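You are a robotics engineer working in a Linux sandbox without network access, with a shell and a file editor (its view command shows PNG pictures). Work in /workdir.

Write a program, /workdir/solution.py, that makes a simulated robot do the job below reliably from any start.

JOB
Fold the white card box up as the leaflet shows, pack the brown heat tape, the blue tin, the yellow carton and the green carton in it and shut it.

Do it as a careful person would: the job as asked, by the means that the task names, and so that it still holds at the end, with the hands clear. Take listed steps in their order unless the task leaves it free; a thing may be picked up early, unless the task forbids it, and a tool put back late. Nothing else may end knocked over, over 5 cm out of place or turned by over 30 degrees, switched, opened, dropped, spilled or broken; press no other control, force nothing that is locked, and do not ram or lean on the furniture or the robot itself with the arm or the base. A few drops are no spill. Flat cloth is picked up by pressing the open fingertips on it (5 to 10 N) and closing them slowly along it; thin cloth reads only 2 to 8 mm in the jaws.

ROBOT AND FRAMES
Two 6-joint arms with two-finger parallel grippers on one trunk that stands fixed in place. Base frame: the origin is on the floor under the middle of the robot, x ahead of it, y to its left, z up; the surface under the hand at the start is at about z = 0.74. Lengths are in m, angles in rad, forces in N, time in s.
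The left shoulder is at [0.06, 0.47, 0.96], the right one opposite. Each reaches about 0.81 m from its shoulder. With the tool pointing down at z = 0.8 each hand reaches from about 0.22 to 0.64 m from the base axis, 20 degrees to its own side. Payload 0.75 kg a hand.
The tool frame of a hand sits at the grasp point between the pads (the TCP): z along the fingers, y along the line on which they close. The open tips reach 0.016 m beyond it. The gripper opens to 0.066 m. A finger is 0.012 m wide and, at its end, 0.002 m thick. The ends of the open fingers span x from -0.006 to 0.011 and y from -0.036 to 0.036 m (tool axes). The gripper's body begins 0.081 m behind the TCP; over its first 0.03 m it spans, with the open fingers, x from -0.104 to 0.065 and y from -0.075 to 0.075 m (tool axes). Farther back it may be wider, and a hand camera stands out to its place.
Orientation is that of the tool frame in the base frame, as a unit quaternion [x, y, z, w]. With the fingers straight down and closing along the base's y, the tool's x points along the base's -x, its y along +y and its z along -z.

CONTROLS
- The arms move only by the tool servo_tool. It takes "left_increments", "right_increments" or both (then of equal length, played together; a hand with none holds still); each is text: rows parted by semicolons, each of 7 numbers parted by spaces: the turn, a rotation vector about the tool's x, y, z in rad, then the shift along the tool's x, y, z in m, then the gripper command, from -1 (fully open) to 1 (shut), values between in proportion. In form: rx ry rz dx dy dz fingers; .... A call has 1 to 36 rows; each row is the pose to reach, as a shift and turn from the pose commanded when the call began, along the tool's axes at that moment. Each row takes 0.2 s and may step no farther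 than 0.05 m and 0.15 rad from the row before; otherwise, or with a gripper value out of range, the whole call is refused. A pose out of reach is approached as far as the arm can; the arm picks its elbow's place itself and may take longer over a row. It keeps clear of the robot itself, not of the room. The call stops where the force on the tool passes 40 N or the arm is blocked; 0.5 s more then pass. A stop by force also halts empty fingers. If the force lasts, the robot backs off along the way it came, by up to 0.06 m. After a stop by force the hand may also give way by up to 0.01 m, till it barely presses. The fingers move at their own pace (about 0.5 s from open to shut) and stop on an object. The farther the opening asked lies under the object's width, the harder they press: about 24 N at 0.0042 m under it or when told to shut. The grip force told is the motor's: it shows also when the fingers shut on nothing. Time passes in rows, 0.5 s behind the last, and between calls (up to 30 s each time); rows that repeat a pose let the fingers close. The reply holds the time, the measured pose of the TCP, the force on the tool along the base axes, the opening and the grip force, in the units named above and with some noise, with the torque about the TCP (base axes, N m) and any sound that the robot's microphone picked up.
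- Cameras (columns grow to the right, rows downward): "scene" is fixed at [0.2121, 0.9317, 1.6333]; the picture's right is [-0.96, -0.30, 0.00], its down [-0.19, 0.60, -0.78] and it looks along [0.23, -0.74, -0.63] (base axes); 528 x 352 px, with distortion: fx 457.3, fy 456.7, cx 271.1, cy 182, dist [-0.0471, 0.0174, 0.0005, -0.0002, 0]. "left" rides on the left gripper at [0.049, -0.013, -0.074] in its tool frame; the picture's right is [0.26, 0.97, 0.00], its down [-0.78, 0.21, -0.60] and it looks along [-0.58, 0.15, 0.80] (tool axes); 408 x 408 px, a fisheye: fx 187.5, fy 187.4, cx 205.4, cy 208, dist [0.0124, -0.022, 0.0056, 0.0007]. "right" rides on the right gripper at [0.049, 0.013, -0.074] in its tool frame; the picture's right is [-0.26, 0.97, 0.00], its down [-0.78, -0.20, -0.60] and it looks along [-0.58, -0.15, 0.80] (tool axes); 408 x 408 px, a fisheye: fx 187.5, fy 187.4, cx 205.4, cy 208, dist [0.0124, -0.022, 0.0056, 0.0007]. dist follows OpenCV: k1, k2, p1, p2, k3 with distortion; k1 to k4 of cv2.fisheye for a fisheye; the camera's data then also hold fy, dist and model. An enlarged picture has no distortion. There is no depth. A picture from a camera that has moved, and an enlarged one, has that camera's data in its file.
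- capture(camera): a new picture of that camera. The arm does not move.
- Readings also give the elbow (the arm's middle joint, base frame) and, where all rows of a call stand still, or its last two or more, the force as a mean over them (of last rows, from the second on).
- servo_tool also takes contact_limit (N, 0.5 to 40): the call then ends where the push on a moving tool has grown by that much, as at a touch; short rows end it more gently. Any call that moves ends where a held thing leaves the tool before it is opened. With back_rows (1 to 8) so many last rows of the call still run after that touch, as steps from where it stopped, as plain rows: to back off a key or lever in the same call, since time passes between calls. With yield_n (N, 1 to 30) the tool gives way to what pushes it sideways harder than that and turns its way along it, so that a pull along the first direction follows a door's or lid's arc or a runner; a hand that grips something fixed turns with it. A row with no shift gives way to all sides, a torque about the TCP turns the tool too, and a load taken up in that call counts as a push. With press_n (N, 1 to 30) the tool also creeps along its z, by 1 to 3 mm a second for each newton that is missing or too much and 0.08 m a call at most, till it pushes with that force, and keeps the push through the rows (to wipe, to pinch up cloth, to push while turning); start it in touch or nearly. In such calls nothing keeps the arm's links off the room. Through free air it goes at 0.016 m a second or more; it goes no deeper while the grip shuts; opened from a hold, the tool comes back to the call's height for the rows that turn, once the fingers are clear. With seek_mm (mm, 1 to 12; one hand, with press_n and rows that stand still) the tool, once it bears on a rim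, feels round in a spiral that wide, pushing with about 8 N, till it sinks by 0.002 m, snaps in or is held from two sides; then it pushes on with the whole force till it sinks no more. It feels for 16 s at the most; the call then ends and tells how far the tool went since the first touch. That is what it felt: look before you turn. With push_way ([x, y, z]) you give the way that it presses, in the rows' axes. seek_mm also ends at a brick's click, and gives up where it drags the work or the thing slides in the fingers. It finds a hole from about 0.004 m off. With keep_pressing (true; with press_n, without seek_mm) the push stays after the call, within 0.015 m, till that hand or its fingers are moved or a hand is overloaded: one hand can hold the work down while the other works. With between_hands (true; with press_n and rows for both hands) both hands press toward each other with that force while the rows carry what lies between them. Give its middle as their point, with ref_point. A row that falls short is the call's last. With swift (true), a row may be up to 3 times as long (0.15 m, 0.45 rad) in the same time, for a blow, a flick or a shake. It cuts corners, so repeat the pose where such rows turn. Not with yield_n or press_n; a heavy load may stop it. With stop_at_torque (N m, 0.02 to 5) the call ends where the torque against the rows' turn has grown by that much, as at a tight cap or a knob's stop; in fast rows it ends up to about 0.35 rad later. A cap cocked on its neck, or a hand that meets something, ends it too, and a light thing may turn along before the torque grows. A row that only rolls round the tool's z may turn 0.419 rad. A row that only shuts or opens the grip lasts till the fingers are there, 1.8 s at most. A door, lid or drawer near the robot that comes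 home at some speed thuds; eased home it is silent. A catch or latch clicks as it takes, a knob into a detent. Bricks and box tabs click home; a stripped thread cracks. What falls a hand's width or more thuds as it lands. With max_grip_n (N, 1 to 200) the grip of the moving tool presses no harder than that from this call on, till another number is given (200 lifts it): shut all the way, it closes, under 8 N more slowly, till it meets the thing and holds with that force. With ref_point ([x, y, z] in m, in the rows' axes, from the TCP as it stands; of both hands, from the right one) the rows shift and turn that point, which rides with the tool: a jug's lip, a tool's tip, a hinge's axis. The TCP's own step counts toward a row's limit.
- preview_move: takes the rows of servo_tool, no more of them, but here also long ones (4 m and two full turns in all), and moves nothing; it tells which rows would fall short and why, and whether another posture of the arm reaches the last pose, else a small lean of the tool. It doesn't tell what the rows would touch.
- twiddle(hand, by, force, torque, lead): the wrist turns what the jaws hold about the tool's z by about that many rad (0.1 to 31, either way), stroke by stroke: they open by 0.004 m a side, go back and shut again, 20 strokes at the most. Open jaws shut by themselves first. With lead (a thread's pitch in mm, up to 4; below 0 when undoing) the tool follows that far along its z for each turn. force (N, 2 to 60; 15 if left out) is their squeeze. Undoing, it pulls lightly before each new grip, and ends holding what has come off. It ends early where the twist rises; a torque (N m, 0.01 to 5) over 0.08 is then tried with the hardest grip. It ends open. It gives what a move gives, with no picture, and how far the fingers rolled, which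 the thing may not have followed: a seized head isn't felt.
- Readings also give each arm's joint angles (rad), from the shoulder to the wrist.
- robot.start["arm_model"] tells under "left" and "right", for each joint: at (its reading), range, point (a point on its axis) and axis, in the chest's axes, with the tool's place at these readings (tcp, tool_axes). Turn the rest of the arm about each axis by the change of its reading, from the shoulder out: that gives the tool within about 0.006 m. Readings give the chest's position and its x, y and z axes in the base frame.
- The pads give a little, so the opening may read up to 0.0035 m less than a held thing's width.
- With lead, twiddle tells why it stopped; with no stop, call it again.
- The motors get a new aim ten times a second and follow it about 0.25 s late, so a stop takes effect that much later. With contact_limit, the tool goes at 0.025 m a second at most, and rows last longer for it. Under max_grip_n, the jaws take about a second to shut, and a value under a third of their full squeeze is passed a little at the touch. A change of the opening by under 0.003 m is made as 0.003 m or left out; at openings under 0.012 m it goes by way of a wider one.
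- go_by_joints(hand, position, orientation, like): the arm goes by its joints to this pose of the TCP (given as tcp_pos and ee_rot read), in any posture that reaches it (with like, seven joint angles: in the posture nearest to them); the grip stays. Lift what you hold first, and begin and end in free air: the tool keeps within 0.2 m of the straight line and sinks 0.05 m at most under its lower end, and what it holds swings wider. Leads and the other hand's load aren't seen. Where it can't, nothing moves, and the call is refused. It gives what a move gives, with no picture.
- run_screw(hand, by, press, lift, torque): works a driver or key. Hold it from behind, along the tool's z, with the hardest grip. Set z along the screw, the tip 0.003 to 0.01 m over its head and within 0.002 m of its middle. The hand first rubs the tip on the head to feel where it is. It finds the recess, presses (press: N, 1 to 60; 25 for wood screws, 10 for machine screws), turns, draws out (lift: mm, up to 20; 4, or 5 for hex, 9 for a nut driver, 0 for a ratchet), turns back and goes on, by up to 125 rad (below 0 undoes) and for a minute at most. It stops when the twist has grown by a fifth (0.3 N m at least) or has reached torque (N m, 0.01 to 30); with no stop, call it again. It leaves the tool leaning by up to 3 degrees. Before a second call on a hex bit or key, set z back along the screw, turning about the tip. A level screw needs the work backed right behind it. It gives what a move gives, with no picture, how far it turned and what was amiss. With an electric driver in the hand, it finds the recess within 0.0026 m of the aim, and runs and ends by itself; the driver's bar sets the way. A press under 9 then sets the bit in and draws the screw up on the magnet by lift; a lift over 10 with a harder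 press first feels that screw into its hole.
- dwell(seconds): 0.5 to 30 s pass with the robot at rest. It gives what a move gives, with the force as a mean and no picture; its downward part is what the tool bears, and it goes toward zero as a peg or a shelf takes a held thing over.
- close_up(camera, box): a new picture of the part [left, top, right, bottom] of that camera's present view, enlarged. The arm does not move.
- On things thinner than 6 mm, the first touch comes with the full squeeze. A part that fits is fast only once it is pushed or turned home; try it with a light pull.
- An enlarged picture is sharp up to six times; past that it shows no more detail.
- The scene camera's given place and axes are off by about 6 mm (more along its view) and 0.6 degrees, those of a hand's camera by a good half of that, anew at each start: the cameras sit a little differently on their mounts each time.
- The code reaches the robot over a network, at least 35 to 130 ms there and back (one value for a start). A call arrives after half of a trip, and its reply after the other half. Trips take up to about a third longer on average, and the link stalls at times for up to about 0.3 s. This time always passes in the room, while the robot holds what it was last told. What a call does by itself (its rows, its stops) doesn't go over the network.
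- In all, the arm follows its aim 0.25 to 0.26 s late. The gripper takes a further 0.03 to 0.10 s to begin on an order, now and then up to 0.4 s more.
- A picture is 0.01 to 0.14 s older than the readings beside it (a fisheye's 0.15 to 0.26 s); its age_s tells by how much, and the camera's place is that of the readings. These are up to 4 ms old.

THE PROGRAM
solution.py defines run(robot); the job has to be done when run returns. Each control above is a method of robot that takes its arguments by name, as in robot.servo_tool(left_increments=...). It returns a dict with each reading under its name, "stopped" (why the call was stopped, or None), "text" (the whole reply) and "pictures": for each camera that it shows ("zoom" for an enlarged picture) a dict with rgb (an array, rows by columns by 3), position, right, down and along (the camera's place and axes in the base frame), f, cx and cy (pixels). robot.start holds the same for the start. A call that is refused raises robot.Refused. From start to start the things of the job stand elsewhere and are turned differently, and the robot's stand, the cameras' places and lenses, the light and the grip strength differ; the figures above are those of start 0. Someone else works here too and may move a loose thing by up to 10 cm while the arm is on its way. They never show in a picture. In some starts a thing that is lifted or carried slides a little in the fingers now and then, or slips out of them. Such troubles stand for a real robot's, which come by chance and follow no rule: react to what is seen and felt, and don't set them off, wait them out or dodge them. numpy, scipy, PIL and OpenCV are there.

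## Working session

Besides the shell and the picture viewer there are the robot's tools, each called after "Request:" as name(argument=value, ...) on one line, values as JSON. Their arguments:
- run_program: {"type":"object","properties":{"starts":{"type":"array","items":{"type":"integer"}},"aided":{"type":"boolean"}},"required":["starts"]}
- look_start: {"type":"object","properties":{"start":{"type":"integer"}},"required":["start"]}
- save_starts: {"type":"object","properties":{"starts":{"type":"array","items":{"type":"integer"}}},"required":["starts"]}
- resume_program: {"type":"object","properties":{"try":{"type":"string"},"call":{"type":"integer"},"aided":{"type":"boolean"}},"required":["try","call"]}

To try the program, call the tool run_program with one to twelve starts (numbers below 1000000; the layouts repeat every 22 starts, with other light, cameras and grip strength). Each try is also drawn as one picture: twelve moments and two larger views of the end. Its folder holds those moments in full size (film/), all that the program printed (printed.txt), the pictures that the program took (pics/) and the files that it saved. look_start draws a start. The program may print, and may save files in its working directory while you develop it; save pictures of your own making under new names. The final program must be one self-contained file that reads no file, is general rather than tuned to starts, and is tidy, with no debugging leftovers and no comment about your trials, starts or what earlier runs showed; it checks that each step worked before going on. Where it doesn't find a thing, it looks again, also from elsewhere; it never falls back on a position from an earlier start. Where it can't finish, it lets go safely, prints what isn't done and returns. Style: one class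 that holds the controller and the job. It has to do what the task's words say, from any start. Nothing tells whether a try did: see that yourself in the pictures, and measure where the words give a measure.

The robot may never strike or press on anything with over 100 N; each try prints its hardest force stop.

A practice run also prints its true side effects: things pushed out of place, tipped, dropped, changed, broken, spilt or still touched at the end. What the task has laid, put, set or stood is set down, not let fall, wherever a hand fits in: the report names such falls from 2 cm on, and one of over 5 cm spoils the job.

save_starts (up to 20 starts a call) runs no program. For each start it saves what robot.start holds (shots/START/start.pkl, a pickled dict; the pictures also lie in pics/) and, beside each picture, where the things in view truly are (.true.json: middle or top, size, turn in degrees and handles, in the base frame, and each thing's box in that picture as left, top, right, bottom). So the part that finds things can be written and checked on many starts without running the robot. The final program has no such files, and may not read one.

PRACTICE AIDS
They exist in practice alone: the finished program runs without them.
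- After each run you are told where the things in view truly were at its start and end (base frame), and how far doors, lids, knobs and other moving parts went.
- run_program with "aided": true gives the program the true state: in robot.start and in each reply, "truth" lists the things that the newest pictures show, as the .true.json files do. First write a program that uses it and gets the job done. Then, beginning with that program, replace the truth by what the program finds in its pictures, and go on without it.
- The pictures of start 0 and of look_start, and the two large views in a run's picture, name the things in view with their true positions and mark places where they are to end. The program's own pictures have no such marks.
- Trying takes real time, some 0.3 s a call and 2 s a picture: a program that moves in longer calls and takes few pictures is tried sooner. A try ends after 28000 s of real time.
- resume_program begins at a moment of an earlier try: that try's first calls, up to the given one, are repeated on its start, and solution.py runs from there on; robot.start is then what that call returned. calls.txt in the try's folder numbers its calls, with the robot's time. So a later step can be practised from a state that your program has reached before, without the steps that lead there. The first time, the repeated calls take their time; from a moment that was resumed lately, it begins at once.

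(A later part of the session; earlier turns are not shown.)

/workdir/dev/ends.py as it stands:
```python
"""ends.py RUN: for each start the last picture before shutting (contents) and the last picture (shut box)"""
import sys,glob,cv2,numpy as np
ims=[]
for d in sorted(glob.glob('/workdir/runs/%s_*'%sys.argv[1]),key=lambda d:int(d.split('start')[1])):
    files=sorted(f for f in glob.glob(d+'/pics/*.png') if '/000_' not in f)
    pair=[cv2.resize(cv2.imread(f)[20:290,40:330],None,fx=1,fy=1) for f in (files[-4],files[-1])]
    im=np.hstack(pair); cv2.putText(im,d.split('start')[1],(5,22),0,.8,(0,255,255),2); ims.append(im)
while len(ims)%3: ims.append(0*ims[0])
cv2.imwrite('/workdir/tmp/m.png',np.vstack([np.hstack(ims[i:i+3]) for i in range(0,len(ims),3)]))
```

```bash
cd /workdir; cmp solution.py tmp/solution_v2.py && echo same; head -c 600 runs/093_start74/calls.txt; grep -n -i -E "stop|limit" runs/093_start74/calls.txt | cut -c1-250 | head; cat dev/pic.py
```

```text
same
1 3.4 s servo_tool
2 5.0 s servo_tool
3 7.2 s servo_tool
4 7.2 s capture
5 11.7 s servo_tool
6 11.8 s close_up
7 11.9 s capture
8 14.5 s servo_tool
9 14.6 s capture
10 19.5 s servo_tool
11 19.6 s capture
12 22.6 s servo_tool
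13 24.4 s servo_tool
14 29.4 s servo_tool
15 29.4 s capture
16 34.6 s servo_tool
17 34.6 s close_up
18 34.8 s capture
19 37.4 s servo_tool
20 37.5 s capture
21 42.0 s servo_tool
22 42.1 s capture
23 45.0 s servo_tool
24 46.6 s servo_tool
25 51.6 s servo_tool
26 51.7 s capture
27 54.2 s servo_tool
28 54.3 s capture
29 59.1 s servo_tool
30 60.7 s servo_tool
31 63.5 s servo_t"""pic.py run call... -> tmp/m.png montage of the pictures of these calls"""
import sys,glob,cv2,numpy as np
run=sys.argv[1]; d='/workdir/runs/'+run if '_start' in run else glob.glob('/workdir/runs/%s*'%run)[0]
calls=[int(l.split()[0]) for l in open(d+'/calls.txt') if l.split()[-1] in('capture','close_up')]
files=sorted(f for f in glob.glob(d+'/pics/*.png') if '/000_' not in f); P=dict(zip(calls[-len(files):],files))
ims=[]
for c in map(int,sys.argv[2:]):
    c=min(P,key=lambda k:abs(k-c)); im=cv2.imread(P[c]); s=560/im.shape[1]; im=cv2.resize(im,None,fx=s,fy=s,interpolation=cv2.INTER_CUBIC)
    im=cv2.copyMakeBorder(im,0,560-im.shape[0],0,0,0); cv2.putText(im,str(c),(5,22),0,.8,(0,255,255),2); ims.append(im)
n=min(3,len(ims)) if len(ims)!=4 else 2
while len(ims)%n: ims.append(0*ims[0])
cv2.imwrite('/workdir/tmp/m.png',np.vstack([np.hstack(ims[i:i+n]) for i in range(0,len(ims),n)]))
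```

Request:
run_program(starts=[85,86,87,88,89,90,91,92,93,94,95,96], aided=false)

```text
start 85: the program ran to its end; ended at 1310 s after 587 calls; force stops 0; side effects: none; picture: runs/094_start85/film.png
truly, at the start (base frame, m): white card box middle [0.384, 0.063, 0.741], turned 175.0 degrees; brown heat tape middle [0.638, 0.34, 0.748], turned -9.0 degrees; white card box inside top [0.384, 0.061, 0.743], turned 175.0 degrees; blue tin middle [0.532, 0.215, 0.748], turned 147.0 degrees; yellow carton middle [0.556, 0.033, 0.748], turned 67.0 degrees; green carton middle [0.542, -0.163, 0.748], turned 3.0 degrees; white card box lid middle [0.367, -0.113, 0.741], turned to 0.0 degrees (shut 90.0, open 0.0); white card box right lid wing middle [0.277, -0.107, 0.741], turned to 0.0 degrees (shut 90.0, open 0.0); white card box back wall middle [0.375, -0.028, 0.741], turned to -0.0 degrees (shut 90.0, open 0.0); white card box inner wall middle [0.397, 0.197, 0.741], turned to 0.0 degrees (shut 90.0, open 0.0); white card box lid flap middle [0.36, -0.193, 0.741], turned to 0.0 degrees (shut 90.0, open 0.0); white card box wall top middle [0.394, 0.175, 0.741], turned to 0.0 degrees (shut 90.0, open 0.0); white card box front wall middle [0.392, 0.153, 0.741], turned to -0.0 degrees (shut 90.0, open 0.0); white card box right back ear middle [0.276, -0.018, 0.741], turned to 0.0 degrees (shut 90.0, open 0.0); white card box right front ear middle [0.293, 0.163, 0.741], turned to 0.0 degrees (shut 90.0, open 0.0); white card box left lid wing middle [0.458, -0.124, 0.741], turned to 0.0 degrees (shut 90.0, open 0.0)
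truly, at the end (base frame, m): white card box middle [0.39, 0.071, 0.741], turned 176.0 degrees; white card box inside top [0.39, 0.07, 0.743], turned 176.0 degrees; yellow carton middle [0.357, 0.044, 0.751], turned 87.0 degrees; green carton middle [0.421, 0.037, 0.751], turned 87.0 degrees; folded pink t-shirt middle [0.401, 0.444, 0.771], turned -89.0 degrees; foam ring middle [0.393, -0.385, 0.768], turned -90.0 degrees; folded grey t-shirt middle [0.398, 0.447, 0.75], turned -91.0 degrees; foam ring middle [0.317, -0.385, 0.768], turned -90.0 degrees; large sealer lid middle [0.406, -0.385, 0.752], turned to 180.0 degrees (shut 0.0, open 180.0); large vacuum sealer middle [0.303, -0.385, 0.758], turned -90.0 degrees; brass thumb nut middle [0.275, -0.263, 0.773], turned -90.0 degrees; new heater bar middle [0.503, -0.385, 0.746], turned -90.0 degrees; new rubber strip middle [0.548, -0.385, 0.747], turned -90.0 degrees; white card box wall top middle [0.394, 0.14, 0.78], turned to 85.9 degrees (shut 90.0, open 0.0); white card box front wall middle [0.394, 0.143, 0.761], turned to 89.2 degrees (shut 90.0, open 0.0); white card box inner wall middle [0.394, 0.136, 0.761], turned to 93.0 degrees (shut 90.0, open 0.0)
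truly, parts that move: white card box lid turns from 90 (shut) to 0 (open) degrees: 0 at the start, -0.6 to 92.3 on the way, 92.3 at the end; white card box right lid wing turns from 90 (shut) to 0 (open) degrees: 0 at the start, 0 to 172 on the way, 90.3 at the end; white card box back wall turns from 90 (shut) to 0 (open) degrees: -0 at the start, -0.4 to 90.7 on the way, 86.6 at the end; white card box inner wall turns from 90 (shut) to 0 (open) degrees: 0 at the start, 0 to 110.6 on the way, 93 at the end; white card box lid flap turns from 90 (shut) to 0 (open) degrees: 0 at the start, 0 to 129.9 on the way, 86.6 at the end; white card box wall top turns from 90 (shut) to 0 (open) degrees: 0 at the start, 0 to 97.6 on the way, 85.9 at the end; white card box front wall turns from 90 (shut) to 0 (open) degrees: -0 at the start, -0.2 to 90.7 on the way, 89.2 at the end; white card box right back ear turns from 90 (shut) to 0 (open) degrees: 0 at the start, -38.3 to 160.2 on the way, 89.2 at the end
The box is folded, packed and shut.

start 86: the program ran to its end; ended at 1071 s after 517 calls; force stops 0; side effects: none; picture: runs/094_start86/film.png
truly, at the start (base frame, m): white card box middle [0.44, 0.133, 0.741], turned 170.0 degrees; brown heat tape middle [0.61, 0.216, 0.748], turned -148.0 degrees; white card box inside top [0.44, 0.132, 0.743], turned 170.0 degrees; blue tin middle [0.605, 0.127, 0.748], turned -100.0 degrees; yellow carton middle [0.585, -0.074, 0.748], turned 180.0 degrees; green carton middle [0.542, -0.164, 0.748], turned -42.0 degrees; white card box right lid wing middle [0.319, -0.027, 0.741], turned to 0.0 degrees (shut 90.0, open 0.0); white card box right side middle [0.341, 0.151, 0.741], turned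 to 0.0 degrees (shut 90.0, open 0.0); white card box lid flap middle [0.395, -0.12, 0.741], turned to 0.0 degrees (shut 90.0, open 0.0); white card box right front ear middle [0.357, 0.241, 0.741], turned to 0.0 degrees (shut 90.0, open 0.0); white card box lid middle [0.409, -0.04, 0.741], turned to 0.0 degrees (shut 90.0, open 0.0); white card box right back ear middle [0.325, 0.062, 0.741], turned to 0.0 degrees (shut 90.0, open 0.0); white card box front wall middle [0.455, 0.223, 0.741], turned to -0.0 degrees (shut 90.0, open 0.0); white card box back wall middle [0.424, 0.044, 0.741], turned to -0.0 degrees (shut 90.0, open 0.0); brass thumb nut middle [0.325, -0.313, 0.773], turned -90.0 degrees; white card box wall top middle [0.459, 0.245, 0.741], turned to 0.0 degrees (shut 90.0, open 0.0)
truly, at the end (base frame, m): white card box middle [0.382, 0.072, 0.741], turned 175.0 degrees; white card box inside top [0.382, 0.071, 0.743], turned 175.0 degrees; yellow carton middle [0.347, 0.043, 0.751], turned -96.0 degrees; green carton middle [0.408, 0.034, 0.751], turned -95.0 degrees; brass thumb nut middle [0.325, -0.313, 0.773], turned -90.0 degrees; folded pink t-shirt middle [0.451, 0.394, 0.771], turned -89.0 degrees; folded grey t-shirt middle [0.448, 0.398, 0.75], turned -91.0 degrees; foam ring middle [0.367, -0.435, 0.768], turned -90.0 degrees; foam ring middle [0.443, -0.435, 0.768], turned -90.0 degrees; large vacuum sealer middle [0.353, -0.435, 0.758], turned -90.0 degrees; large sealer lid middle [0.456, -0.435, 0.752], turned to 180.0 degrees (shut 0.0, open 180.0); new heater bar middle [0.553, -0.435, 0.746], turned -90.0 degrees; brass thumb nut middle [0.325, -0.557, 0.773], turned -90.0 degrees; new rubber strip middle [0.598, -0.435,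 0.747], turned -90.0 degrees; white card box wall top middle [0.389, 0.141, 0.78], turned to 87.8 degrees (shut 90.0, open 0.0); white card box front wall middle [0.389, 0.144, 0.761], turned to 89.2 degrees (shut 90.0, open 0.0)
truly, parts that move: white card box right lid wing turns from 90 (shut) to 0 (open) degrees: 0 at the start, 0 to 172 on the way, 90.2 at the end; white card box right side turns from 90 (shut) to 0 (open) degrees: 0 at the start, 0 to 147.4 on the way, 88.7 at the end; white card box lid flap turns from 90 (shut) to 0 (open) degrees: 0 at the start, 0 to 126.3 on the way, 86.8 at the end; white card box right front ear turns from 90 (shut) to 0 (open) degrees: 0 at the start, -32.1 to 164.5 on the way, 89.5 at the end; white card box lid turns from 90 (shut) to 0 (open) degrees: 0 at the start, -0.3 to 92.1 on the way, 92.1 at the end; white card box right back ear turns from 90 (shut) to 0 (open) degrees: 0 at the start, -32 to 164.8 on the way, 89.3 at the end; white card box front wall turns from 90 (shut) to 0 (open) degrees: -0 at the start, -0.2 to 90.7 on the way, 89.2 at the end; white card box back wall turns from 90 (shut) to 0 (open) degrees: -0 at the start, -0.5 to 90.8 on the way, 86.5 at the end
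The box is folded, packed and shut.

start 87: the program ran to its end; ended at 1303 s after 599 calls; force stops 1, the hardest at 40 N; side effects: none; picture: runs/094_start87/film.png
truly, at the start (base frame, m): white card box middle [0.418, 0.12, 0.741], turned 166.0 degrees; brown heat tape middle [0.607, 0.108, 0.748], turned -92.0 degrees; white card box inside top [0.417, 0.118, 0.743], turned 166.0 degrees; blue tin middle [0.586, 0.038, 0.748], turned -105.0 degrees; yellow carton middle [0.495, -0.154, 0.748], turned -140.0 degrees; green carton middle [0.587, -0.13, 0.748], turned 71.0 degrees; white card box right front ear middle [0.343, 0.234, 0.741], turned to 0.0 degrees (shut 90.0, open 0.0); white card box right side middle [0.32, 0.145, 0.741], turned to 0.0 degrees (shut 90.0, open 0.0); white card box front wall middle [0.44, 0.208, 0.741], turned to -0.0 degrees (shut 90.0, open 0.0); white card box wall top middle [0.446, 0.229, 0.741], turned to 0.0 degrees (shut 90.0, open 0.0); white card box inner wall middle [0.451, 0.251, 0.741], turned to 0.0 degrees (shut 90.0, open 0.0); folded pink t-shirt middle [0.451, 0.394, 0.771], turned -89.0 degrees; white card box right back ear middle [0.298, 0.058, 0.741], turned to 0.0 degrees (shut 90.0, open 0.0); folded grey t-shirt middle [0.448, 0.397, 0.75], turned -91.0 degrees; white card box left front ear middle [0.538, 0.184, 0.741], turned to 0.0 degrees (shut 90.0, open 0.0); white card box back wall middle [0.395, 0.032, 0.741], turned to -0.0 degrees (shut 90.0, open 0.0)
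truly, at the end (base frame, m): white card box middle [0.383, 0.074, 0.741], turned 176.0 degrees; brown heat tape middle [0.353, 0.103, 0.751], turned -131.0 degrees; white card box inside top [0.383, 0.072, 0.743], turned 176.0 degrees; blue tin middle [0.415, 0.099, 0.751], turned -160.0 degrees; yellow carton middle [0.348, 0.045, 0.751], turned -94.0 degrees; green carton middle [0.41, 0.04, 0.751], turned 87.0 degrees; brass thumb nut middle [0.325, -0.313, 0.773], turned -90.0 degrees; folded pink t-shirt middle [0.451, 0.394, 0.771], turned -89.0 degrees; folded grey t-shirt middle [0.448, 0.397, 0.75], turned -91.0 degrees; foam ring middle [0.367, -0.435, 0.768], turned -90.0 degrees; foam ring middle [0.443, -0.435, 0.768], turned -90.0 degrees; large vacuum sealer middle [0.353, -0.435, 0.758], turned -90.0 degrees; large sealer lid middle [0.456, -0.435, 0.752], turned to 180.0 degrees (shut 0.0, open 180.0); new heater bar middle [0.553, -0.435, 0.746], turned -90.0 degrees; new rubber strip middle [0.598, -0.435, 0.747], turned -90.0 degrees; white card box wall top middle [0.388, 0.143, 0.78], turned to 87.8 degrees (shut 90.0, open 0.0)
truly, parts that move: white card box right front ear turns from 90 (shut) to 0 (open) degrees: 0 at the start, -63.4 to 166.4 on the way, 89.5 at the end; white card box right side turns from 90 (shut) to 0 (open) degrees: 0 at the start, 0 to 155.8 on the way, 90.6 at the end; white card box front wall turns from 90 (shut) to 0 (open) degrees: -0 at the start, -0.1 to 90.7 on the way, 89.2 at the end; white card box wall top turns from 90 (shut) to 0 (open) degrees: 0 at the start, -0.1 to 97.3 on the way, 87.8 at the end; white card box inner wall turns from 90 (shut) to 0 (open) degrees: 0 at the start, -0.1 to 109.3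 on the way, 91.2 at the end; white card box right back ear turns from 90 (shut) to 0 (open) degrees: 0 at the start, -63.3 to 164.9 on the way, 89.3 at the end; white card box left front ear turns from 90 (shut) to 0 (open) degrees: 0 at the start, -27.3 to 170 on the way, 89.5 at the end; white card box back wall turns from 90 (shut) to 0 (open) degrees: -0 at the start, -0.5 to 90.9 on the way, 86.7 at the end
lifting the inner panel: stopped in row 9 (left hand): the force on the tool passed its limit at 40 N (the readings are from after the stop); the commanded pose is now the measured one
The box is folded, packed and shut.

start 88: the program ran to its end; ended at 1191 s after 562 calls; force stops 1, the hardest at 40 N; side effects: none; picture: runs/094_start88/film.png
truly, at the start (base frame, m): white card box middle [0.398, 0.046, 0.741], turned 152.0 degrees; brown heat tape middle [0.617, 0.249, 0.748], turned -152.0 degrees; white card box inside top [0.397, 0.044, 0.743], turned 152.0 degrees; blue tin middle [0.586, 0.148, 0.748], turned -76.0 degrees; yellow carton middle [0.558, -0.007, 0.748], turned 86.0 degrees; green carton middle [0.551, -0.087, 0.748], turned -101.0 degrees; folded pink t-shirt middle [0.451, 0.444, 0.771], turned -89.0 degrees; folded grey t-shirt middle [0.448, 0.447, 0.75], turned -91.0 degrees; white card box inner wall middle [0.461, 0.166, 0.741], turned to 0.0 degrees (shut 90.0, open 0.0); white card box right front ear middle [0.351, 0.174, 0.741], turned to 0.0 degrees (shut 90.0, open 0.0); white card box wall top middle [0.45, 0.146, 0.741], turned to 0.0 degrees (shut 90.0, open 0.0); white card box lid middle [0.316, -0.11, 0.741], turned to -0.0 degrees (shut 90.0, open 0.0); white card box front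 wall middle [0.44, 0.126, 0.741], turned to -0.0 degrees (shut 90.0, open 0.0); white card box back wall middle [0.356, -0.035, 0.741], turned to -0.0 degrees (shut 90.0, open 0.0); white card box left lid wing middle [0.396, -0.155, 0.741], turned to 0.0 degrees (shut 90.0, open 0.0); brass thumb nut middle [0.325, -0.263, 0.773], turned -90.0 degrees
truly, at the end (base frame, m): white card box middle [0.384, 0.07, 0.741], turned 176.0 degrees; white card box inside top [0.384, 0.069, 0.743], turned 176.0 degrees; yellow carton middle [0.351, 0.041, 0.751], turned 85.0 degrees; green carton middle [0.412, 0.036, 0.751], turned -94.0 degrees; foam ring middle [0.367, -0.385, 0.768], turned -90.0 degrees; folded pink t-shirt middle [0.451, 0.444, 0.771], turned -89.0 degrees; brass thumb nut middle [0.325, -0.263, 0.773], turned -90.0 degrees; foam ring middle [0.443, -0.385, 0.768], turned -90.0 degrees; large vacuum sealer middle [0.353, -0.385, 0.758], turned -90.0 degrees; folded grey t-shirt middle [0.448, 0.447, 0.75], turned -91.0 degrees; large sealer lid middle [0.456, -0.385, 0.752], turned to 180.0 degrees (shut 0.0, open 180.0); brass thumb nut middle [0.325, -0.507, 0.773], turned -90.0 degrees; new heater bar middle [0.553, -0.385, 0.746], turned -90.0 degrees; new rubber strip middle [0.598, -0.385, 0.747], turned -90.0 degrees; white card box wall top middle [0.389, 0.139, 0.78], turned to 89.4 degrees (shut 90.0, open 0.0); white card box front wall middle [0.39, 0.142, 0.761], turned to 89.3 degrees (shut 90.0, open 0.0)
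truly, parts that move: white card box inner wall turns from 90 (shut) to 0 (open) degrees: 0 at the start, 0 to 109.8 on the way, 91.1 at the end; white card box right front ear turns from 90 (shut) to 0 (open) degrees: 0 at the start, -64.9 to 165.6 on the way, 89.5 at the end; white card box wall top turns from 90 (shut) to 0 (open) degrees: 0 at the start, 0 to 98 on the way, 89.4 at the end; white card box lid turns from 90 (shut) to 0 (open) degrees: -0 at the start, -0.2 to 93.6 on the way, 93.4 at the end; white card box front wall turns from 90 (shut) to 0 (open) degrees: -0 at the start, -0.2 to 90.8 on the way, 89.3 at the end; white card box back wall turns from 90 (shut) to 0 (open) degrees: -0 at the start, -0.5 to 90.7 on the way, 86.7 at the end; white card box left lid wing turns from 90 (shut) to 0 (open) degrees: 0 at the start, 0 to 172 on the way, 94.8 at the end; large sealer lid turns from 0 (shut) to 180 (open) degrees: 180 at the start, 180 to 180 on the way, 180 at the end
lifting the side+ panel: stopped in row 5 (left hand): the force on the tool passed its limit at 40 N (the readings are from after the stop); the commanded pose is now the measured one
The box is folded, packed and shut.

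start 89: the program ran to its end; ended at 1191 s after 574 calls; force stops 0; side effects: none; picture: runs/094_start89/film.png
truly, at the start (base frame, m): white card box middle [0.35, 0.114, 0.741], turned 151.0 degrees; brown heat tape middle [0.553, 0.242, 0.748], turned -51.0 degrees; white card box inside top [0.35, 0.113, 0.743], turned 151.0 degrees; blue tin middle [0.555, 0.134, 0.748], turned 142.0 degrees; yellow carton middle [0.472, -0.051, 0.748], turned -15.0 degrees; green carton middle [0.47, -0.153, 0.748], turned 83.0 degrees; white card box right front ear middle [0.307, 0.243, 0.741], turned to 0.0 degrees (shut 90.0, open 0.0); white card box front wall middle [0.395, 0.194, 0.741], turned to -0.0 degrees (shut 90.0, open 0.0); white card box wall top middle [0.405, 0.213, 0.741], turned to 0.0 degrees (shut 90.0, open 0.0); white card box inner wall middle [0.416, 0.232, 0.741], turned to 0.0 degrees (shut 90.0, open 0.0); white card box right side middle [0.262, 0.163, 0.741], turned to 0.0 degrees (shut 90.0, open 0.0); white card box lid middle [0.265, -0.04, 0.741], turned to -0.0 degrees (shut 90.0, open 0.0); white card box left lid wing middle [0.343, -0.086, 0.741], turned to 0.0 degrees (shut 90.0, open 0.0); white card box lid flap middle [0.225, -0.11, 0.741], turned to 0.0 degrees (shut 90.0, open 0.0); white card box back wall middle [0.306, 0.035, 0.741], turned to -0.0 degrees (shut 90.0, open 0.0); white card box left front ear middle [0.483, 0.146, 0.741], turned to 0.0 degrees (shut 90.0, open 0.0)
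truly, at the end (base frame, m): white card box middle [0.385, 0.072, 0.741], turned 176.0 degrees; white card box inside top [0.385, 0.071, 0.743], turned 176.0 degrees; yellow carton middle [0.352, 0.043, 0.751], turned 86.0 degrees; green carton middle [0.415, 0.04, 0.751], turned 85.0 degrees; folded pink t-shirt middle [0.401, 0.444, 0.771], turned -89.0 degrees; foam ring middle [0.393, -0.385, 0.768], turned -90.0 degrees; folded grey t-shirt middle [0.398, 0.448, 0.75], turned -91.0 degrees; foam ring middle [0.317, -0.385, 0.768], turned -90.0 degrees; large sealer lid middle [0.406, -0.385, 0.752], turned to 180.0 degrees (shut 0.0, open 180.0); large vacuum sealer middle [0.303, -0.385, 0.758], turned -90.0 degrees; brass thumb nut middle [0.275, -0.263, 0.773], turned -90.0 degrees; new heater bar middle [0.503, -0.385, 0.746], turned -90.0 degrees; new rubber strip middle [0.548, -0.385, 0.747], turned -90.0 degrees; brass thumb nut middle [0.275, -0.507, 0.773], turned -90.0 degrees; white card box wall top middle [0.39, 0.141, 0.78], turned to 87.2 degrees (shut 90.0, open 0.0); white card box front wall middle [0.39, 0.144, 0.761], turned to 89.2 degrees (shut 90.0, open 0.0)
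truly, parts that move: white card box right front ear turns from 90 (shut) to 0 (open) degrees: 0 at the start, -51.4 to 166.6 on the way, 89.5 at the end; white card box front wall turns from 90 (shut) to 0 (open) degrees: -0 at the start, -0.2 to 90.8 on the way, 89.2 at the end; white card box wall top turns from 90 (shut) to 0 (open) degrees: 0 at the start, 0 to 97.9 on the way, 87.2 at the end; white card box inner wall turns from 90 (shut) to 0 (open) degrees: 0 at the start, 0 to 108.7 on the way, 91.7 at the end; white card box right side turns from 90 (shut) to 0 (open) degrees: 0 at the start, 0 to 152.2 on the way, 89.1 at the end; white card box lid turns from 90 (shut) to 0 (open) degrees: -0 at the start, -0.2 to 92.5 on the way, 92.5 at the end; white card box left lid wing turns from 90 (shut) to 0 (open) degrees: 0 at the start, 0 to 172 on the way, 94.5 at the end; white card box lid flap turns from 90 (shut) to 0 (open) degrees: 0 at the start, 0 to 135.8 on the way, 86.5 at the end
The box is folded, packed and shut.

start 90: the program ran to its end; ended at 1069 s after 519 calls; force stops 0; side effects: none; picture: runs/094_start90/film.png
truly, at the start (base frame, m): white card box middle [0.352, 0.134, 0.741], turned 164.0 degrees; brown heat tape middle [0.574, 0.191, 0.748], turned -129.0 degrees; white card box inside top [0.352, 0.132, 0.743], turned 164.0 degrees; blue tin middle [0.549, 0.085, 0.748], turned -55.0 degrees; yellow carton middle [0.557, -0.015, 0.748], turned -149.0 degrees; green carton middle [0.562, -0.1, 0.748], turned 28.0 degrees; white card box inner wall middle [0.39, 0.264, 0.741], turned to 0.0 degrees (shut 90.0, open 0.0); white card box wall top middle [0.384, 0.243, 0.741], turned to 0.0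 degrees (shut 90.0, open 0.0); white card box front wall middle [0.377, 0.221, 0.741], turned to -0.0 degrees (shut 90.0, open 0.0); white card box right front ear middle [0.281, 0.25, 0.741], turned to 0.0 degrees (shut 90.0, open 0.0); white card box left front ear middle [0.474, 0.194, 0.741], turned to 0.0 degrees (shut 90.0, open 0.0); white card box right side middle [0.256, 0.162, 0.741], turned to 0.0 degrees (shut 90.0, open 0.0); folded pink t-shirt middle [0.401, 0.444, 0.771], turned -89.0 degrees; white card box lid flap middle [0.281, -0.113, 0.741], turned to 0.0 degrees (shut 90.0, open 0.0); white card box left lid wing middle [0.39, -0.063, 0.741], turned to 0.0 degrees (shut 90.0, open 0.0); white card box lid middle [0.303, -0.035, 0.741], turned to 0.0 degrees (shut 90.0, open 0.0)
truly, at the end (base frame, m): white card box middle [0.389, 0.073, 0.741], turned 175.0 degrees; white card box inside top [0.388, 0.072, 0.743], turned 175.0 degrees; blue tin middle [0.422, 0.1, 0.751], turned -72.0 degrees; yellow carton middle [0.357, 0.044, 0.751], turned -96.0 degrees; green carton middle [0.417, 0.039, 0.751], turned 85.0 degrees; folded pink t-shirt middle [0.401, 0.444, 0.771], turned -89.0 degrees; foam ring middle [0.393, -0.385, 0.768], turned -90.0 degrees; folded grey t-shirt middle [0.398, 0.447, 0.75], turned -91.0 degrees; foam ring middle [0.317, -0.385, 0.768], turned -90.0 degrees; large sealer lid middle [0.406, -0.385, 0.752], turned to 180.0 degrees (shut 0.0, open 180.0); large vacuum sealer middle [0.303, -0.385, 0.758], turned -90.0 degrees; brass thumb nut middle [0.275, -0.263, 0.773], turned -90.0 degrees; new heater bar middle [0.503, -0.385, 0.746], turned -90.0 degrees; new rubber strip middle [0.548, -0.385, 0.747], turned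 -90.0 degrees; brass thumb nut middle [0.275, -0.507, 0.773], turned -90.0 degrees; white card box wall top middle [0.394, 0.142, 0.78], turned to 87.2 degrees (shut 90.0, open 0.0)
truly, parts that move: white card box inner wall turns from 90 (shut) to 0 (open) degrees: 0 at the start, 0 to 109.2 on the way, 91.7 at the end; white card box wall top turns from 90 (shut) to 0 (open) degrees: 0 at the start, 0 to 97.4 on the way, 87.2 at the end; white card box front wall turns from 90 (shut) to 0 (open) degrees: -0 at the start, -0.2 to 90.8 on the way, 89.2 at the end; white card box right front ear turns from 90 (shut) to 0 (open) degrees: 0 at the start, -60.3 to 165.6 on the way, 89.5 at the end; white card box left front ear turns from 90 (shut) to 0 (open) degrees: 0 at the start, -31.4 to 170.4 on the way, 89.5 at the end; white card box right side turns from 90 (shut) to 0 (open) degrees: 0 at the start, 0 to 154.8 on the way, 90 at the end; white card box lid flap turns from 90 (shut) to 0 (open) degrees: 0 at the start, 0 to 136.3 on the way, 85.9 at the end; white card box left lid wing turns from 90 (shut) to 0 (open) degrees: 0 at the start, 0 to 172 on the way, 95.7 at the end
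The box is folded, packed and shut.

start 91: the program ran to its end; ended at 1329 s after 610 calls; force stops 0; side effects: none; picture: runs/094_start91/film.png
truly, at the start (base frame, m): white card box middle [0.328, 0.158, 0.741], turned -169.0 degrees; brown heat tape middle [0.544, 0.257, 0.748], turned -73.0 degrees; white card box inside top [0.328, 0.157, 0.743], turned -169.0 degrees; blue tin middle [0.514, 0.136, 0.748], turned -29.0 degrees; yellow carton middle [0.548, 0.042, 0.748], turned 96.0 degrees; green carton middle [0.522, -0.09, 0.748], turned 74.0 degrees; folded pink t-shirt middle [0.401, 0.444, 0.771], turned -89.0 degrees; folded grey t-shirt middle [0.398, 0.447, 0.75], turned -91.0 degrees; white card box left front ear middle [0.408, 0.268, 0.741], turned to 0.0 degrees (shut 90.0, open 0.0); white card box inner wall middle [0.301, 0.291, 0.741], turned to 0.0 degrees (shut 90.0, open 0.0); white card box wall top middle [0.305, 0.269, 0.741], turned to 0.0 degrees (shut 90.0, open 0.0); white card box front wall middle [0.31, 0.247, 0.741], turned to -0.0 degrees (shut 90.0, open 0.0); white card box left side middle [0.426, 0.178, 0.741], turned to 0.0 degrees (shut 90.0, open 0.0); white card box right front ear middle [0.211, 0.228, 0.741], turned to -0.0 degrees (shut 90.0, open 0.0); white card box right lid wing middle [0.274, -0.035, 0.741], turned to 0.0 degrees (shut 90.0, open 0.0); white card box lid middle [0.363, -0.014, 0.741], turned to 0.0 degrees (shut 90.0, open 0.0)
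truly, at the end (base frame, m): white card box inside top [0.383, 0.068, 0.743], turned 176.0 degrees; yellow carton middle [0.349, 0.042, 0.751], turned 86.0 degrees; green carton middle [0.413, 0.039, 0.751], turned 85.0 degrees; folded pink t-shirt middle [0.401, 0.444, 0.771], turned -89.0 degrees; foam ring middle [0.393, -0.385, 0.768], turned -90.0 degrees; foam ring middle [0.317, -0.385, 0.768], turned -90.0 degrees; folded grey t-shirt middle [0.398, 0.447, 0.75], turned -91.0 degrees; large sealer lid middle [0.406, -0.385, 0.752], turned to 180.0 degrees (shut 0.0, open 180.0); large vacuum sealer middle [0.303, -0.385, 0.758], turned -90.0 degrees; brass thumb nut middle [0.275, -0.263, 0.773], turned -90.0 degrees; new heater bar middle [0.503, -0.385, 0.746], turned -90.0 degrees; new rubber strip middle [0.548, -0.385, 0.747], turned -90.0 degrees; white card box wall top middle [0.387, 0.138, 0.78], turned to 90.0 degrees (shut 90.0, open 0.0); white card box front wall middle [0.388, 0.141, 0.761], turned to 89.2 degrees (shut 90.0, open 0.0); white card box inner wall middle [0.387, 0.134, 0.761], turned to 89.0 degrees (shut 90.0, open 0.0); white card box lid flap middle [0.387, 0.129, 0.765], turned to 86.0 degrees (shut 90.0, open 0.0)
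truly, parts that move: white card box left front ear turns from 90 (shut) to 0 (open) degrees: 0 at the start, -27.9 to 167.7 on the way, 89.5 at the end; white card box inner wall turns from 90 (shut) to 0 (open) degrees: 0 at the start, 0 to 106.2 on the way, 89 at the end; white card box wall top turns from 90 (shut) to 0 (open) degrees: 0 at the start, 0 to 98 on the way, 90 at the end; white card box front wall turns from 90 (shut) to 0 (open) degrees: -0 at the start, -0.2 to 90.8 on the way, 89.2 at the end; white card box left side turns from 90 (shut) to 0 (open) degrees: 0 at the start, 0 to 146.3 on the way, 88.9 at the end; white card box right front ear turns from 90 (shut) to 0 (open) degrees: -0 at the start, -64 to 165.6 on the way, 89.5 at the end; white card box right lid wing turns from 90 (shut) to 0 (open) degrees: 0 at the start, 0 to 170.6 on the way, 89.3 at the end; white card box lid turns from 90 (shut) to 0 (open) degrees: 0 at the start, -0.2 to 93.1 on the way, 93.1 at the end
packing the green carton: it is not in the fingers
The box is folded, packed and shut.

start 92: the program ran to its end; ended at 1375 s after 670 calls; force stops 0; side effects: none; picture: runs/094_start92/film.png
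truly, at the start (base frame, m): white card box middle [0.348, 0.102, 0.741], turned 172.0 degrees; brown heat tape middle [0.591, 0.277, 0.748], turned 94.0 degrees; white card box inside top [0.348, 0.1, 0.743], turned 172.0 degrees; blue tin middle [0.525, -0.137, 0.748], turned 83.0 degrees; yellow carton middle [0.534, 0.057, 0.748], turned 42.0 degrees; green carton middle [0.511, -0.022, 0.748], turned -4.0 degrees; white card box wall top middle [0.364, 0.214, 0.741], turned to 0.0 degrees (shut 90.0, open 0.0); white card box inner wall middle [0.367, 0.236, 0.741], turned to 0.0 degrees (shut 90.0, open 0.0); white card box front wall middle [0.361, 0.192, 0.741], turned to -0.0 degrees (shut 90.0, open 0.0); white card box right front ear middle [0.262, 0.207, 0.741], turned to 0.0 degrees (shut 90.0, open 0.0); white card box left front ear middle [0.46, 0.179, 0.741], turned to 0.0 degrees (shut 90.0, open 0.0); white card box right side middle [0.249, 0.116, 0.741], turned to 0.0 degrees (shut 90.0, open 0.0); white card box left side middle [0.448, 0.088, 0.741], turned to 0.0 degrees (shut 90.0, open 0.0); folded pink t-shirt middle [0.401, 0.444, 0.771], turned -89.0 degrees; white card box back wall middle [0.336, 0.012, 0.741], turned to -0.0 degrees (shut 90.0, open 0.0); folded grey t-shirt middle [0.398, 0.448, 0.75], turned -91.0 degrees
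truly, at the end (base frame, m): white card box middle [0.381, 0.076, 0.741], turned 176.0 degrees; white card box inside top [0.381, 0.074, 0.743], turned 176.0 degrees; blue tin middle [0.417, 0.103, 0.751], turned 73.0 degrees; yellow carton middle [0.346, 0.046, 0.751], turned 87.0 degrees; green carton middle [0.411, 0.045, 0.751], turned -94.0 degrees; folded pink t-shirt middle [0.401, 0.444, 0.771], turned -89.0 degrees; foam ring middle [0.393, -0.385, 0.768], turned -90.0 degrees; foam ring middle [0.317, -0.385, 0.768], turned -90.0 degrees; large sealer lid middle [0.406, -0.385, 0.752], turned to 180.0 degrees (shut 0.0, open 180.0); folded grey t-shirt middle [0.398, 0.448, 0.75], turned -91.0 degrees; large vacuum sealer middle [0.303, -0.385, 0.758], turned -90.0 degrees; brass thumb nut middle [0.275, -0.263, 0.773], turned -90.0 degrees; new heater bar middle [0.503, -0.385, 0.746], turned -90.0 degrees; new rubber strip middle [0.548, -0.385, 0.747], turned -90.0 degrees; brass thumb nut middle [0.275, -0.507, 0.773], turned -90.0 degrees; white card box wall top middle [0.385, 0.144, 0.78], turned to 87.2 degrees (shut 90.0, open 0.0)
truly, parts that move: white card box wall top turns from 90 (shut) to 0 (open) degrees: 0 at the start, 0 to 97.5 on the way, 87.2 at the end; white card box inner wall turns from 90 (shut) to 0 (open) degrees: 0 at the start, 0 to 111.2 on the way, 91.8 at the end; white card box front wall turns from 90 (shut) to 0 (open) degrees: -0 at the start, -0.2 to 90.9 on the way, 89.2 at the end; white card box right front ear turns from 90 (shut) to 0 (open) degrees: 0 at the start, -28.9 to 164.9 on the way, 89.5 at the end; white card box left front ear turns from 90 (shut) to 0 (open) degrees: 0 at the start, -31.6 to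 171.3 on the way, 89.5 at the end; white card box right side turns from 90 (shut) to 0 (open) degrees: 0 at the start, 0 to 146.6 on the way, 88.9 at the end; white card box left side turns from 90 (shut) to 0 (open) degrees: 0 at the start, 0 to 147.2 on the way, 88.9 at the end; white card box back wall turns from 90 (shut) to 0 (open) degrees: -0 at the start, -0.7 to 91.3 on the way, 86.7 at the end
The box is folded, packed and shut.

start 93: the program ran to its end; ended at 1121 s after 536 calls; force stops 0; side effects: none; picture: runs/094_start93/film.png
truly, at the start (base frame, m): white card box middle [0.387, 0.117, 0.741], turned 172.0 degrees; brown heat tape middle [0.576, 0.212, 0.748], turned -169.0 degrees; white card box inside top [0.387, 0.115, 0.743], turned 172.0 degrees; blue tin middle [0.576, 0.119, 0.748], turned -124.0 degrees; yellow carton middle [0.582, -0.018, 0.748], turned -59.0 degrees; green carton middle [0.568, -0.123, 0.748], turned -132.0 degrees; white card box inner wall middle [0.405, 0.251, 0.741], turned to 0.0 degrees (shut 90.0, open 0.0); white card box wall top middle [0.402, 0.229, 0.741], turned to 0.0 degrees (shut 90.0, open 0.0); white card box front wall middle [0.399, 0.207, 0.741], turned to -0.0 degrees (shut 90.0, open 0.0); folded pink t-shirt middle [0.451, 0.394, 0.771], turned -89.0 degrees; white card box right front ear middle [0.3, 0.222, 0.741], turned to 0.0 degrees (shut 90.0, open 0.0); white card box left front ear middle [0.499, 0.194, 0.741], turned to 0.0 degrees (shut 90.0, open 0.0); folded grey t-shirt middle [0.448, 0.397, 0.75], turned -91.0 degrees; white card box lid middle [0.363, -0.058, 0.741], turned to 0.0 degrees (shut 90.0, open 0.0); white card box right lid wing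 middle [0.272, -0.048, 0.741], turned to 0.0 degrees (shut 90.0, open 0.0); white card box right side middle [0.287, 0.131, 0.741], turned to 0.0 degrees (shut 90.0, open 0.0)
truly, at the end (base frame, m): white card box middle [0.384, 0.066, 0.741], turned 175.0 degrees; white card box inside top [0.384, 0.064, 0.743], turned 175.0 degrees; yellow carton middle [0.35, 0.038, 0.751], turned -96.0 degrees; green carton middle [0.415, 0.032, 0.751], turned -96.0 degrees; brass thumb nut middle [0.325, -0.313, 0.773], turned -90.0 degrees; folded pink t-shirt middle [0.451, 0.394, 0.771], turned -89.0 degrees; folded grey t-shirt middle [0.448, 0.397, 0.75], turned -91.0 degrees; foam ring middle [0.367, -0.435, 0.768], turned -90.0 degrees; foam ring middle [0.443, -0.435, 0.768], turned -90.0 degrees; large vacuum sealer middle [0.353, -0.435, 0.758], turned -90.0 degrees; large sealer lid middle [0.456, -0.435, 0.752], turned to 180.0 degrees (shut 0.0, open 180.0); new heater bar middle [0.553, -0.435, 0.746], turned -90.0 degrees; new rubber strip middle [0.598, -0.435, 0.747], turned -90.0 degrees; white card box wall top middle [0.39, 0.134, 0.78], turned to 86.4 degrees (shut 90.0, open 0.0); white card box front wall middle [0.391, 0.137, 0.761], turned to 89.2 degrees (shut 90.0, open 0.0); white card box inner wall middle [0.39, 0.13, 0.761], turned to 92.5 degrees (shut 90.0, open 0.0)
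truly, parts that move: white card box inner wall turns from 90 (shut) to 0 (open) degrees: 0 at the start, 0 to 109.3 on the way, 92.5 at the end; white card box wall top turns from 90 (shut) to 0 (open) degrees: 0 at the start, 0 to 97.1 on the way, 86.4 at the end; white card box front wall turns from 90 (shut) to 0 (open) degrees: -0 at the start, -0.2 to 90.8 on the way, 89.2 at the end; white card box right front ear turns from 90 (shut) to 0 (open) degrees: 0 at the start, -39.2 to 167.6 on the way, 89.5 at the end; white card box left front ear turns from 90 (shut) to 0 (open) degrees: 0 at the start, -30.2 to 168.2 on the way, 89.5 at the end; white card box lid turns from 90 (shut) to 0 (open) degrees: 0 at the start, -0.2 to 93.3 on the way, 93.3 at the end; white card box right lid wing turns from 90 (shut) to 0 (open) degrees: 0 at the start, 0 to 172 on the way, 90.4 at the end; white card box right side turns from 90 (shut) to 0 (open) degrees: 0 at the start, 0 to 149.1 on the way, 88.9 at the end
The box is folded, packed and shut.

start 94: the program ran to its end; ended at 1166 s after 550 calls; force stops 0; side effects: none; picture: runs/094_start94/film.png
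truly, at the start (base frame, m): white card box middle [0.339, 0.055, 0.741], turned 175.0 degrees; brown heat tape middle [0.485, 0.256, 0.748], turned -96.0 degrees; white card box inside top [0.338, 0.053, 0.743], turned 175.0 degrees; blue tin middle [0.569, 0.033, 0.748], turned -19.0 degrees; yellow carton middle [0.556, 0.141, 0.748], turned 67.0 degrees; green carton middle [0.559, -0.07, 0.748], turned -173.0 degrees; folded pink t-shirt middle [0.401, 0.444, 0.771], turned -89.0 degrees; white card box lid middle [0.322, -0.12, 0.741], turned to 0.0 degrees (shut 90.0, open 0.0); white card box back wall middle [0.33, -0.035, 0.741], turned to -0.0 degrees (shut 90.0, open 0.0); folded grey t-shirt middle [0.398, 0.447, 0.75], turned -91.0 degrees; white card box left front ear middle [0.447, 0.137, 0.741], turned to 0.0 degrees (shut 90.0, open 0.0); white card box inner wall middle [0.351, 0.19, 0.741], turned to 0.0 degrees (shut 90.0, open 0.0); white card box left lid wing middle [0.413, -0.131, 0.741], turned to 0.0 degrees (shut 90.0, open 0.0); white card box left back ear middle [0.43, -0.044, 0.741], turned to 0.0 degrees (shut 90.0, open 0.0); white card box right lid wing middle [0.232, -0.114, 0.741], turned to 0.0 degrees (shut 90.0, open 0.0); white card box wall top middle [0.349, 0.168, 0.741], turned to 0.0 degrees (shut 90.0, open 0.0)
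truly, at the end (base frame, m): white card box middle [0.38, 0.064, 0.741], turned 174.0 degrees; white card box inside top [0.379, 0.062, 0.743], turned 174.0 degrees; blue tin middle [0.413, 0.091, 0.751], turned -75.0 degrees; green carton middle [0.408, 0.03, 0.751], turned -96.0 degrees; folded pink t-shirt middle [0.401, 0.444, 0.771], turned -89.0 degrees; foam ring middle [0.393, -0.385, 0.768], turned -90.0 degrees; folded grey t-shirt middle [0.398, 0.447, 0.75], turned -91.0 degrees; foam ring middle [0.317, -0.385, 0.768], turned -90.0 degrees; large sealer lid middle [0.406, -0.385, 0.752], turned to 180.0 degrees (shut 0.0, open 180.0); brass thumb nut middle [0.275, -0.263, 0.773], turned -90.0 degrees; large vacuum sealer middle [0.303, -0.385, 0.758], turned -90.0 degrees; new heater bar middle [0.503, -0.385, 0.746], turned -90.0 degrees; new rubber strip middle [0.548, -0.385, 0.747], turned -90.0 degrees; brass thumb nut middle [0.275, -0.507, 0.773], turned -90.0 degrees; white card box wall top middle [0.386, 0.132, 0.78], turned to 86.3 degrees (shut 90.0, open 0.0); white card box front wall middle [0.387, 0.135, 0.761], turned to 89.2 degrees (shut 90.0, open 0.0)
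truly, parts that move: white card box lid turns from 90 (shut) to 0 (open) degrees: 0 at the start, -0.2 to 92.6 on the way, 92.6 at the end; white card box back wall turns from 90 (shut) to 0 (open) degrees: -0 at the start, -0.3 to 90.7 on the way, 86.6 at the end; white card box left front ear turns from 90 (shut) to 0 (open) degrees: 0 at the start, -27.4 to 169 on the way, 89.5 at the end; white card box inner wall turns from 90 (shut) to 0 (open) degrees: 0 at the start, 0 to 111 on the way, 92.6 at the end; white card box left lid wing turns from 90 (shut) to 0 (open) degrees: 0 at the start, 0 to 172 on the way, 95.7 at the end; white card box left back ear turns from 90 (shut) to 0 (open) degrees: 0 at the start, -27.4 to 165.4 on the way, 89.2 at the end; white card box right lid wing turns from 90 (shut) to 0 (open) degrees: 0 at the start, -0.1 to 172 on the way, 90.2 at the end; white card box wall top turns from 90 (shut) to 0 (open) degrees: 0 at the start, 0 to 96.6 on the way, 86.3 at the end
The box is folded, packed and shut.

start 95: the program ran to its end; ended at 1119 s after 553 calls; force stops 0; side effects: none; picture: runs/094_start95/film.png
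truly, at the start (base frame, m): white card box middle [0.401, 0.051, 0.741], turned 175.0 degrees; brown heat tape middle [0.572, 0.182, 0.748], turned -19.0 degrees; white card box inside top [0.401, 0.05, 0.743], turned 175.0 degrees; blue tin middle [0.584, 0.082, 0.748], turned -91.0 degrees; yellow carton middle [0.565, -0.011, 0.748], turned -175.0 degrees; green carton middle [0.591, -0.101, 0.748], turned 74.0 degrees; white card box wall top middle [0.411, 0.164, 0.741], turned to 0.0 degrees (shut 90.0, open 0.0); white card box inner wall middle [0.413, 0.186, 0.741], turned to 0.0 degrees (shut 90.0, open 0.0); white card box front wall middle [0.409, 0.142, 0.741], turned to -0.0 degrees (shut 90.0, open 0.0); white card box lid middle [0.386, -0.124, 0.741], turned to 0.0 degrees (shut 90.0, open 0.0); white card box right lid wing middle [0.295, -0.119, 0.741], turned to 0.0 degrees (shut 90.0, open 0.0); white card box back wall middle [0.393, -0.039, 0.741], turned to -0.0 degrees (shut 90.0, open 0.0); white card box right front ear middle [0.309, 0.151, 0.741], turned to 0.0 degrees (shut 90.0, open 0.0); white card box right back ear middle [0.293, -0.03, 0.741], turned to 0.0 degrees (shut 90.0, open 0.0); white card box lid flap middle [0.379, -0.205, 0.741], turned to 0.0 degrees (shut 90.0, open 0.0); white card box left front ear middle [0.509, 0.134, 0.741], turned to 0.0 degrees (shut 90.0, open 0.0)
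truly, at the end (base frame, m): white card box middle [0.385, 0.068, 0.741], turned 176.0 degrees; white card box inside top [0.385, 0.067, 0.743], turned 176.0 degrees; blue tin middle [0.418, 0.092, 0.751], turned -149.0 degrees; yellow carton middle [0.353, 0.042, 0.751], turned -94.0 degrees; green carton middle [0.412, 0.031, 0.751], turned 88.0 degrees; brass thumb nut middle [0.325, -0.313, 0.773], turned -90.0 degrees; folded pink t-shirt middle [0.451, 0.394, 0.771], turned -89.0 degrees; folded grey t-shirt middle [0.448, 0.398, 0.75], turned -91.0 degrees; foam ring middle [0.367, -0.435, 0.768], turned -90.0 degrees; foam ring middle [0.443, -0.435, 0.768], turned -90.0 degrees; large vacuum sealer middle [0.353, -0.435, 0.758], turned -90.0 degrees; large sealer lid middle [0.456, -0.435, 0.752], turned to 180.0 degrees (shut 0.0, open 180.0); new heater bar middle [0.553, -0.435, 0.746], turned -90.0 degrees; brass thumb nut middle [0.325, -0.557, 0.773], turned -90.0 degrees; new rubber strip middle [0.598, -0.435, 0.747], turned -90.0 degrees; white card box wall top middle [0.39, 0.137, 0.78], turned to 88.0 degrees (shut 90.0, open 0.0)
truly, parts that move: white card box wall top turns from 90 (shut) to 0 (open) degrees: 0 at the start, 0 to 98.2 on the way, 88 at the end; white card box inner wall turns from 90 (shut) to 0 (open) degrees: 0 at the start, 0 to 109.4 on the way, 90.9 at the end; white card box front wall turns from 90 (shut) to 0 (open) degrees: -0 at the start, -0.2 to 90.7 on the way, 89.2 at the end; white card box lid turns from 90 (shut) to 0 (open) degrees: 0 at the start, -0.3 to 93.1 on the way, 93.1 at the end; white card box right lid wing turns from 90 (shut) to 0 (open) degrees: 0 at the start, 0 to 170.8 on the way, 90.2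 at the end; white card box back wall turns from 90 (shut) to 0 (open) degrees: -0 at the start, -0.2 to 90.7 on the way, 86.7 at the end; white card box right front ear turns from 90 (shut) to 0 (open) degrees: 0 at the start, -39.7 to 164.5 on the way, 89.5 at the end; white card box right back ear turns from 90 (shut) to 0 (open) degrees: 0 at the start, -39.7 to 162.1 on the way, 89.2 at the end
The box is folded, packed and shut.

start 96: the program ran to its end; ended at 1316 s after 644 calls; force stops 0; side effects: none; picture: runs/094_start96/film.png
truly, at the start (base frame, m): white card box middle [0.435, 0.118, 0.741], turned 156.0 degrees; brown heat tape middle [0.598, 0.202, 0.748], turned -114.0 degrees; white card box inside top [0.435, 0.116, 0.743], turned 156.0 degrees; blue tin middle [0.609, 0.037, 0.748], turned 74.0 degrees; yellow carton middle [0.551, -0.046, 0.748], turned -96.0 degrees; green carton middle [0.657, -0.187, 0.748], turned -66.0 degrees; brass thumb nut middle [0.325, -0.557, 0.773], turned -90.0 degrees; white card box right front ear middle [0.381, 0.242, 0.741], turned to 0.0 degrees (shut 90.0, open 0.0); white card box right side middle [0.343, 0.159, 0.741], turned to 0.0 degrees (shut 90.0, open 0.0); white card box front wall middle [0.472, 0.2, 0.741], turned to -0.0 degrees (shut 90.0, open 0.0); white card box wall top middle [0.482, 0.221, 0.741], turned to 0.0 degrees (shut 90.0, open 0.0); white card box inner wall middle [0.491, 0.241, 0.741], turned to 0.0 degrees (shut 90.0, open 0.0); white card box right back ear middle [0.307, 0.076, 0.741], turned to 0.0 degrees (shut 90.0, open 0.0); folded pink t-shirt middle [0.451, 0.394, 0.771], turned -89.0 degrees; white card box back wall middle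 [0.398, 0.035, 0.741], turned to -0.0 degrees (shut 90.0, open 0.0); foam ring middle [0.367, -0.435, 0.768], turned -90.0 degrees
truly, at the end (base frame, m): white card box middle [0.386, 0.071, 0.741], turned 176.0 degrees; white card box inside top [0.385, 0.069, 0.743], turned 176.0 degrees; blue tin middle [0.42, 0.096, 0.751], turned 11.0 degrees; yellow carton middle [0.351, 0.041, 0.751], turned -94.0 degrees; green carton middle [0.416, 0.038, 0.751], turned -93.0 degrees; brass thumb nut middle [0.325, -0.313, 0.773], turned -90.0 degrees; folded pink t-shirt middle [0.451, 0.394, 0.771], turned -89.0 degrees; foam ring middle [0.367, -0.435, 0.768], turned -90.0 degrees; folded grey t-shirt middle [0.448, 0.398, 0.75], turned -91.0 degrees; foam ring middle [0.443, -0.435, 0.768], turned -90.0 degrees; large vacuum sealer middle [0.353, -0.435, 0.758], turned -90.0 degrees; large sealer lid middle [0.456, -0.435, 0.752], turned to 180.0 degrees (shut 0.0, open 180.0); new heater bar middle [0.553, -0.435, 0.746], turned -90.0 degrees; new rubber strip middle [0.598, -0.435, 0.747], turned -90.0 degrees; white card box wall top middle [0.391, 0.14, 0.78], turned to 86.2 degrees (shut 90.0, open 0.0); white card box front wall middle [0.391, 0.143, 0.761], turned to 89.2 degrees (shut 90.0, open 0.0)
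truly, parts that move: white card box right front ear turns from 90 (shut) to 0 (open) degrees: 0 at the start, -53.3 to 165.2 on the way, 89.5 at the end; white card box right side turns from 90 (shut) to 0 (open) degrees: 0 at the start, 0 to 152.9 on the way, 89.7 at the end; white card box front wall turns from 90 (shut) to 0 (open) degrees: -0 at the start, -0.2 to 90.9 on the way, 89.2 at the end; white card box wall top turns from 90 (shut) to 0 (open) degrees: 0 at the start, -1.3 to 97.3 on the way, 86.2 at the end; white card box inner wall turns from 90 (shut) to 0 (open) degrees: 0 at the start, 0 to 110.6 on the way, 92.7 at the end; white card box right back ear turns from 90 (shut) to 0 (open) degrees: 0 at the start, -53.3 to 161.4 on the way, 89.2 at the end; white card box back wall turns from 90 (shut) to 0 (open) degrees: -0 at the start, -0.4 to 91.2 on the way, 86.7 at the end; large sealer lid turns from 0 (shut) to 180 (open) degrees: 180 at the start, 180 to 180 on the way, 180 at the end
The box is folded, packed and shut.
```

```bash
cd /workdir; python3 dev/ends.py 094; cmp solution.py tmp/solution_v2.py && echo same; grep -n -E "open\(|pickle|truth|import |#" solution.py | head -60; tail -12 solution.py
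```

```text
same
6:import re
7:from types import SimpleNamespace
9:import cv2
10:import numpy as np
11:from scipy.spatial.transform import Rotation
22:# ---------------------------------------------------------------- poses
83:# ---------------------------------------------------------------- arms
163:# ---------------------------------------------------------------- cameras
244:# ---------------------------------------------------------------- the box
413:# ---------------------------------------------------------------- the things to pack
455:# ---------------------------------------------------------------- what is estimated from pictures
503:    # ------------------------------------------------------------ kinematics with the estimated errors
544:    # ------------------------------------------------------------ moving
681:    # ------------------------------------------------------------ seeing
971:    # ------------------------------------------------------------ getting about
1041:    # ------------------------------------------------------------ trying till it has worked
1115:    # ------------------------------------------------------------ sliding the box
1187:    # ------------------------------------------------------------ working at a crease
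1335:    # ------------------------------------------------------------ pushing at a panel that stands free
1406:    # ------------------------------------------------------------ the front wall
1529:    # ------------------------------------------------------------ the back wall and the lid
1649:    # ------------------------------------------------------------ the things to pack
1908:    # ------------------------------------------------------------ the job
    def do_job(self):
        steps = [('finding the blank', self.get_bearings), ('folding the sides', self.make_sides), ('folding the ears', self.fold_ears),
                 ('folding the front wall', self.make_front), ('folding the back wall and the lid', self.make_lid),
                 ('packing', self.pack), ('shutting the box', self.shut)]
        while steps and self.see_through(*steps[0]):
            steps.pop(0)
        self.see_through('taking the hands away', self.withdraw)
        print('Not done: ' + ', '.join(what for what, _ in steps) if steps else 'The box is folded, packed and shut.')


def run(robot):
    BoxPacker(robot).do_job()
```

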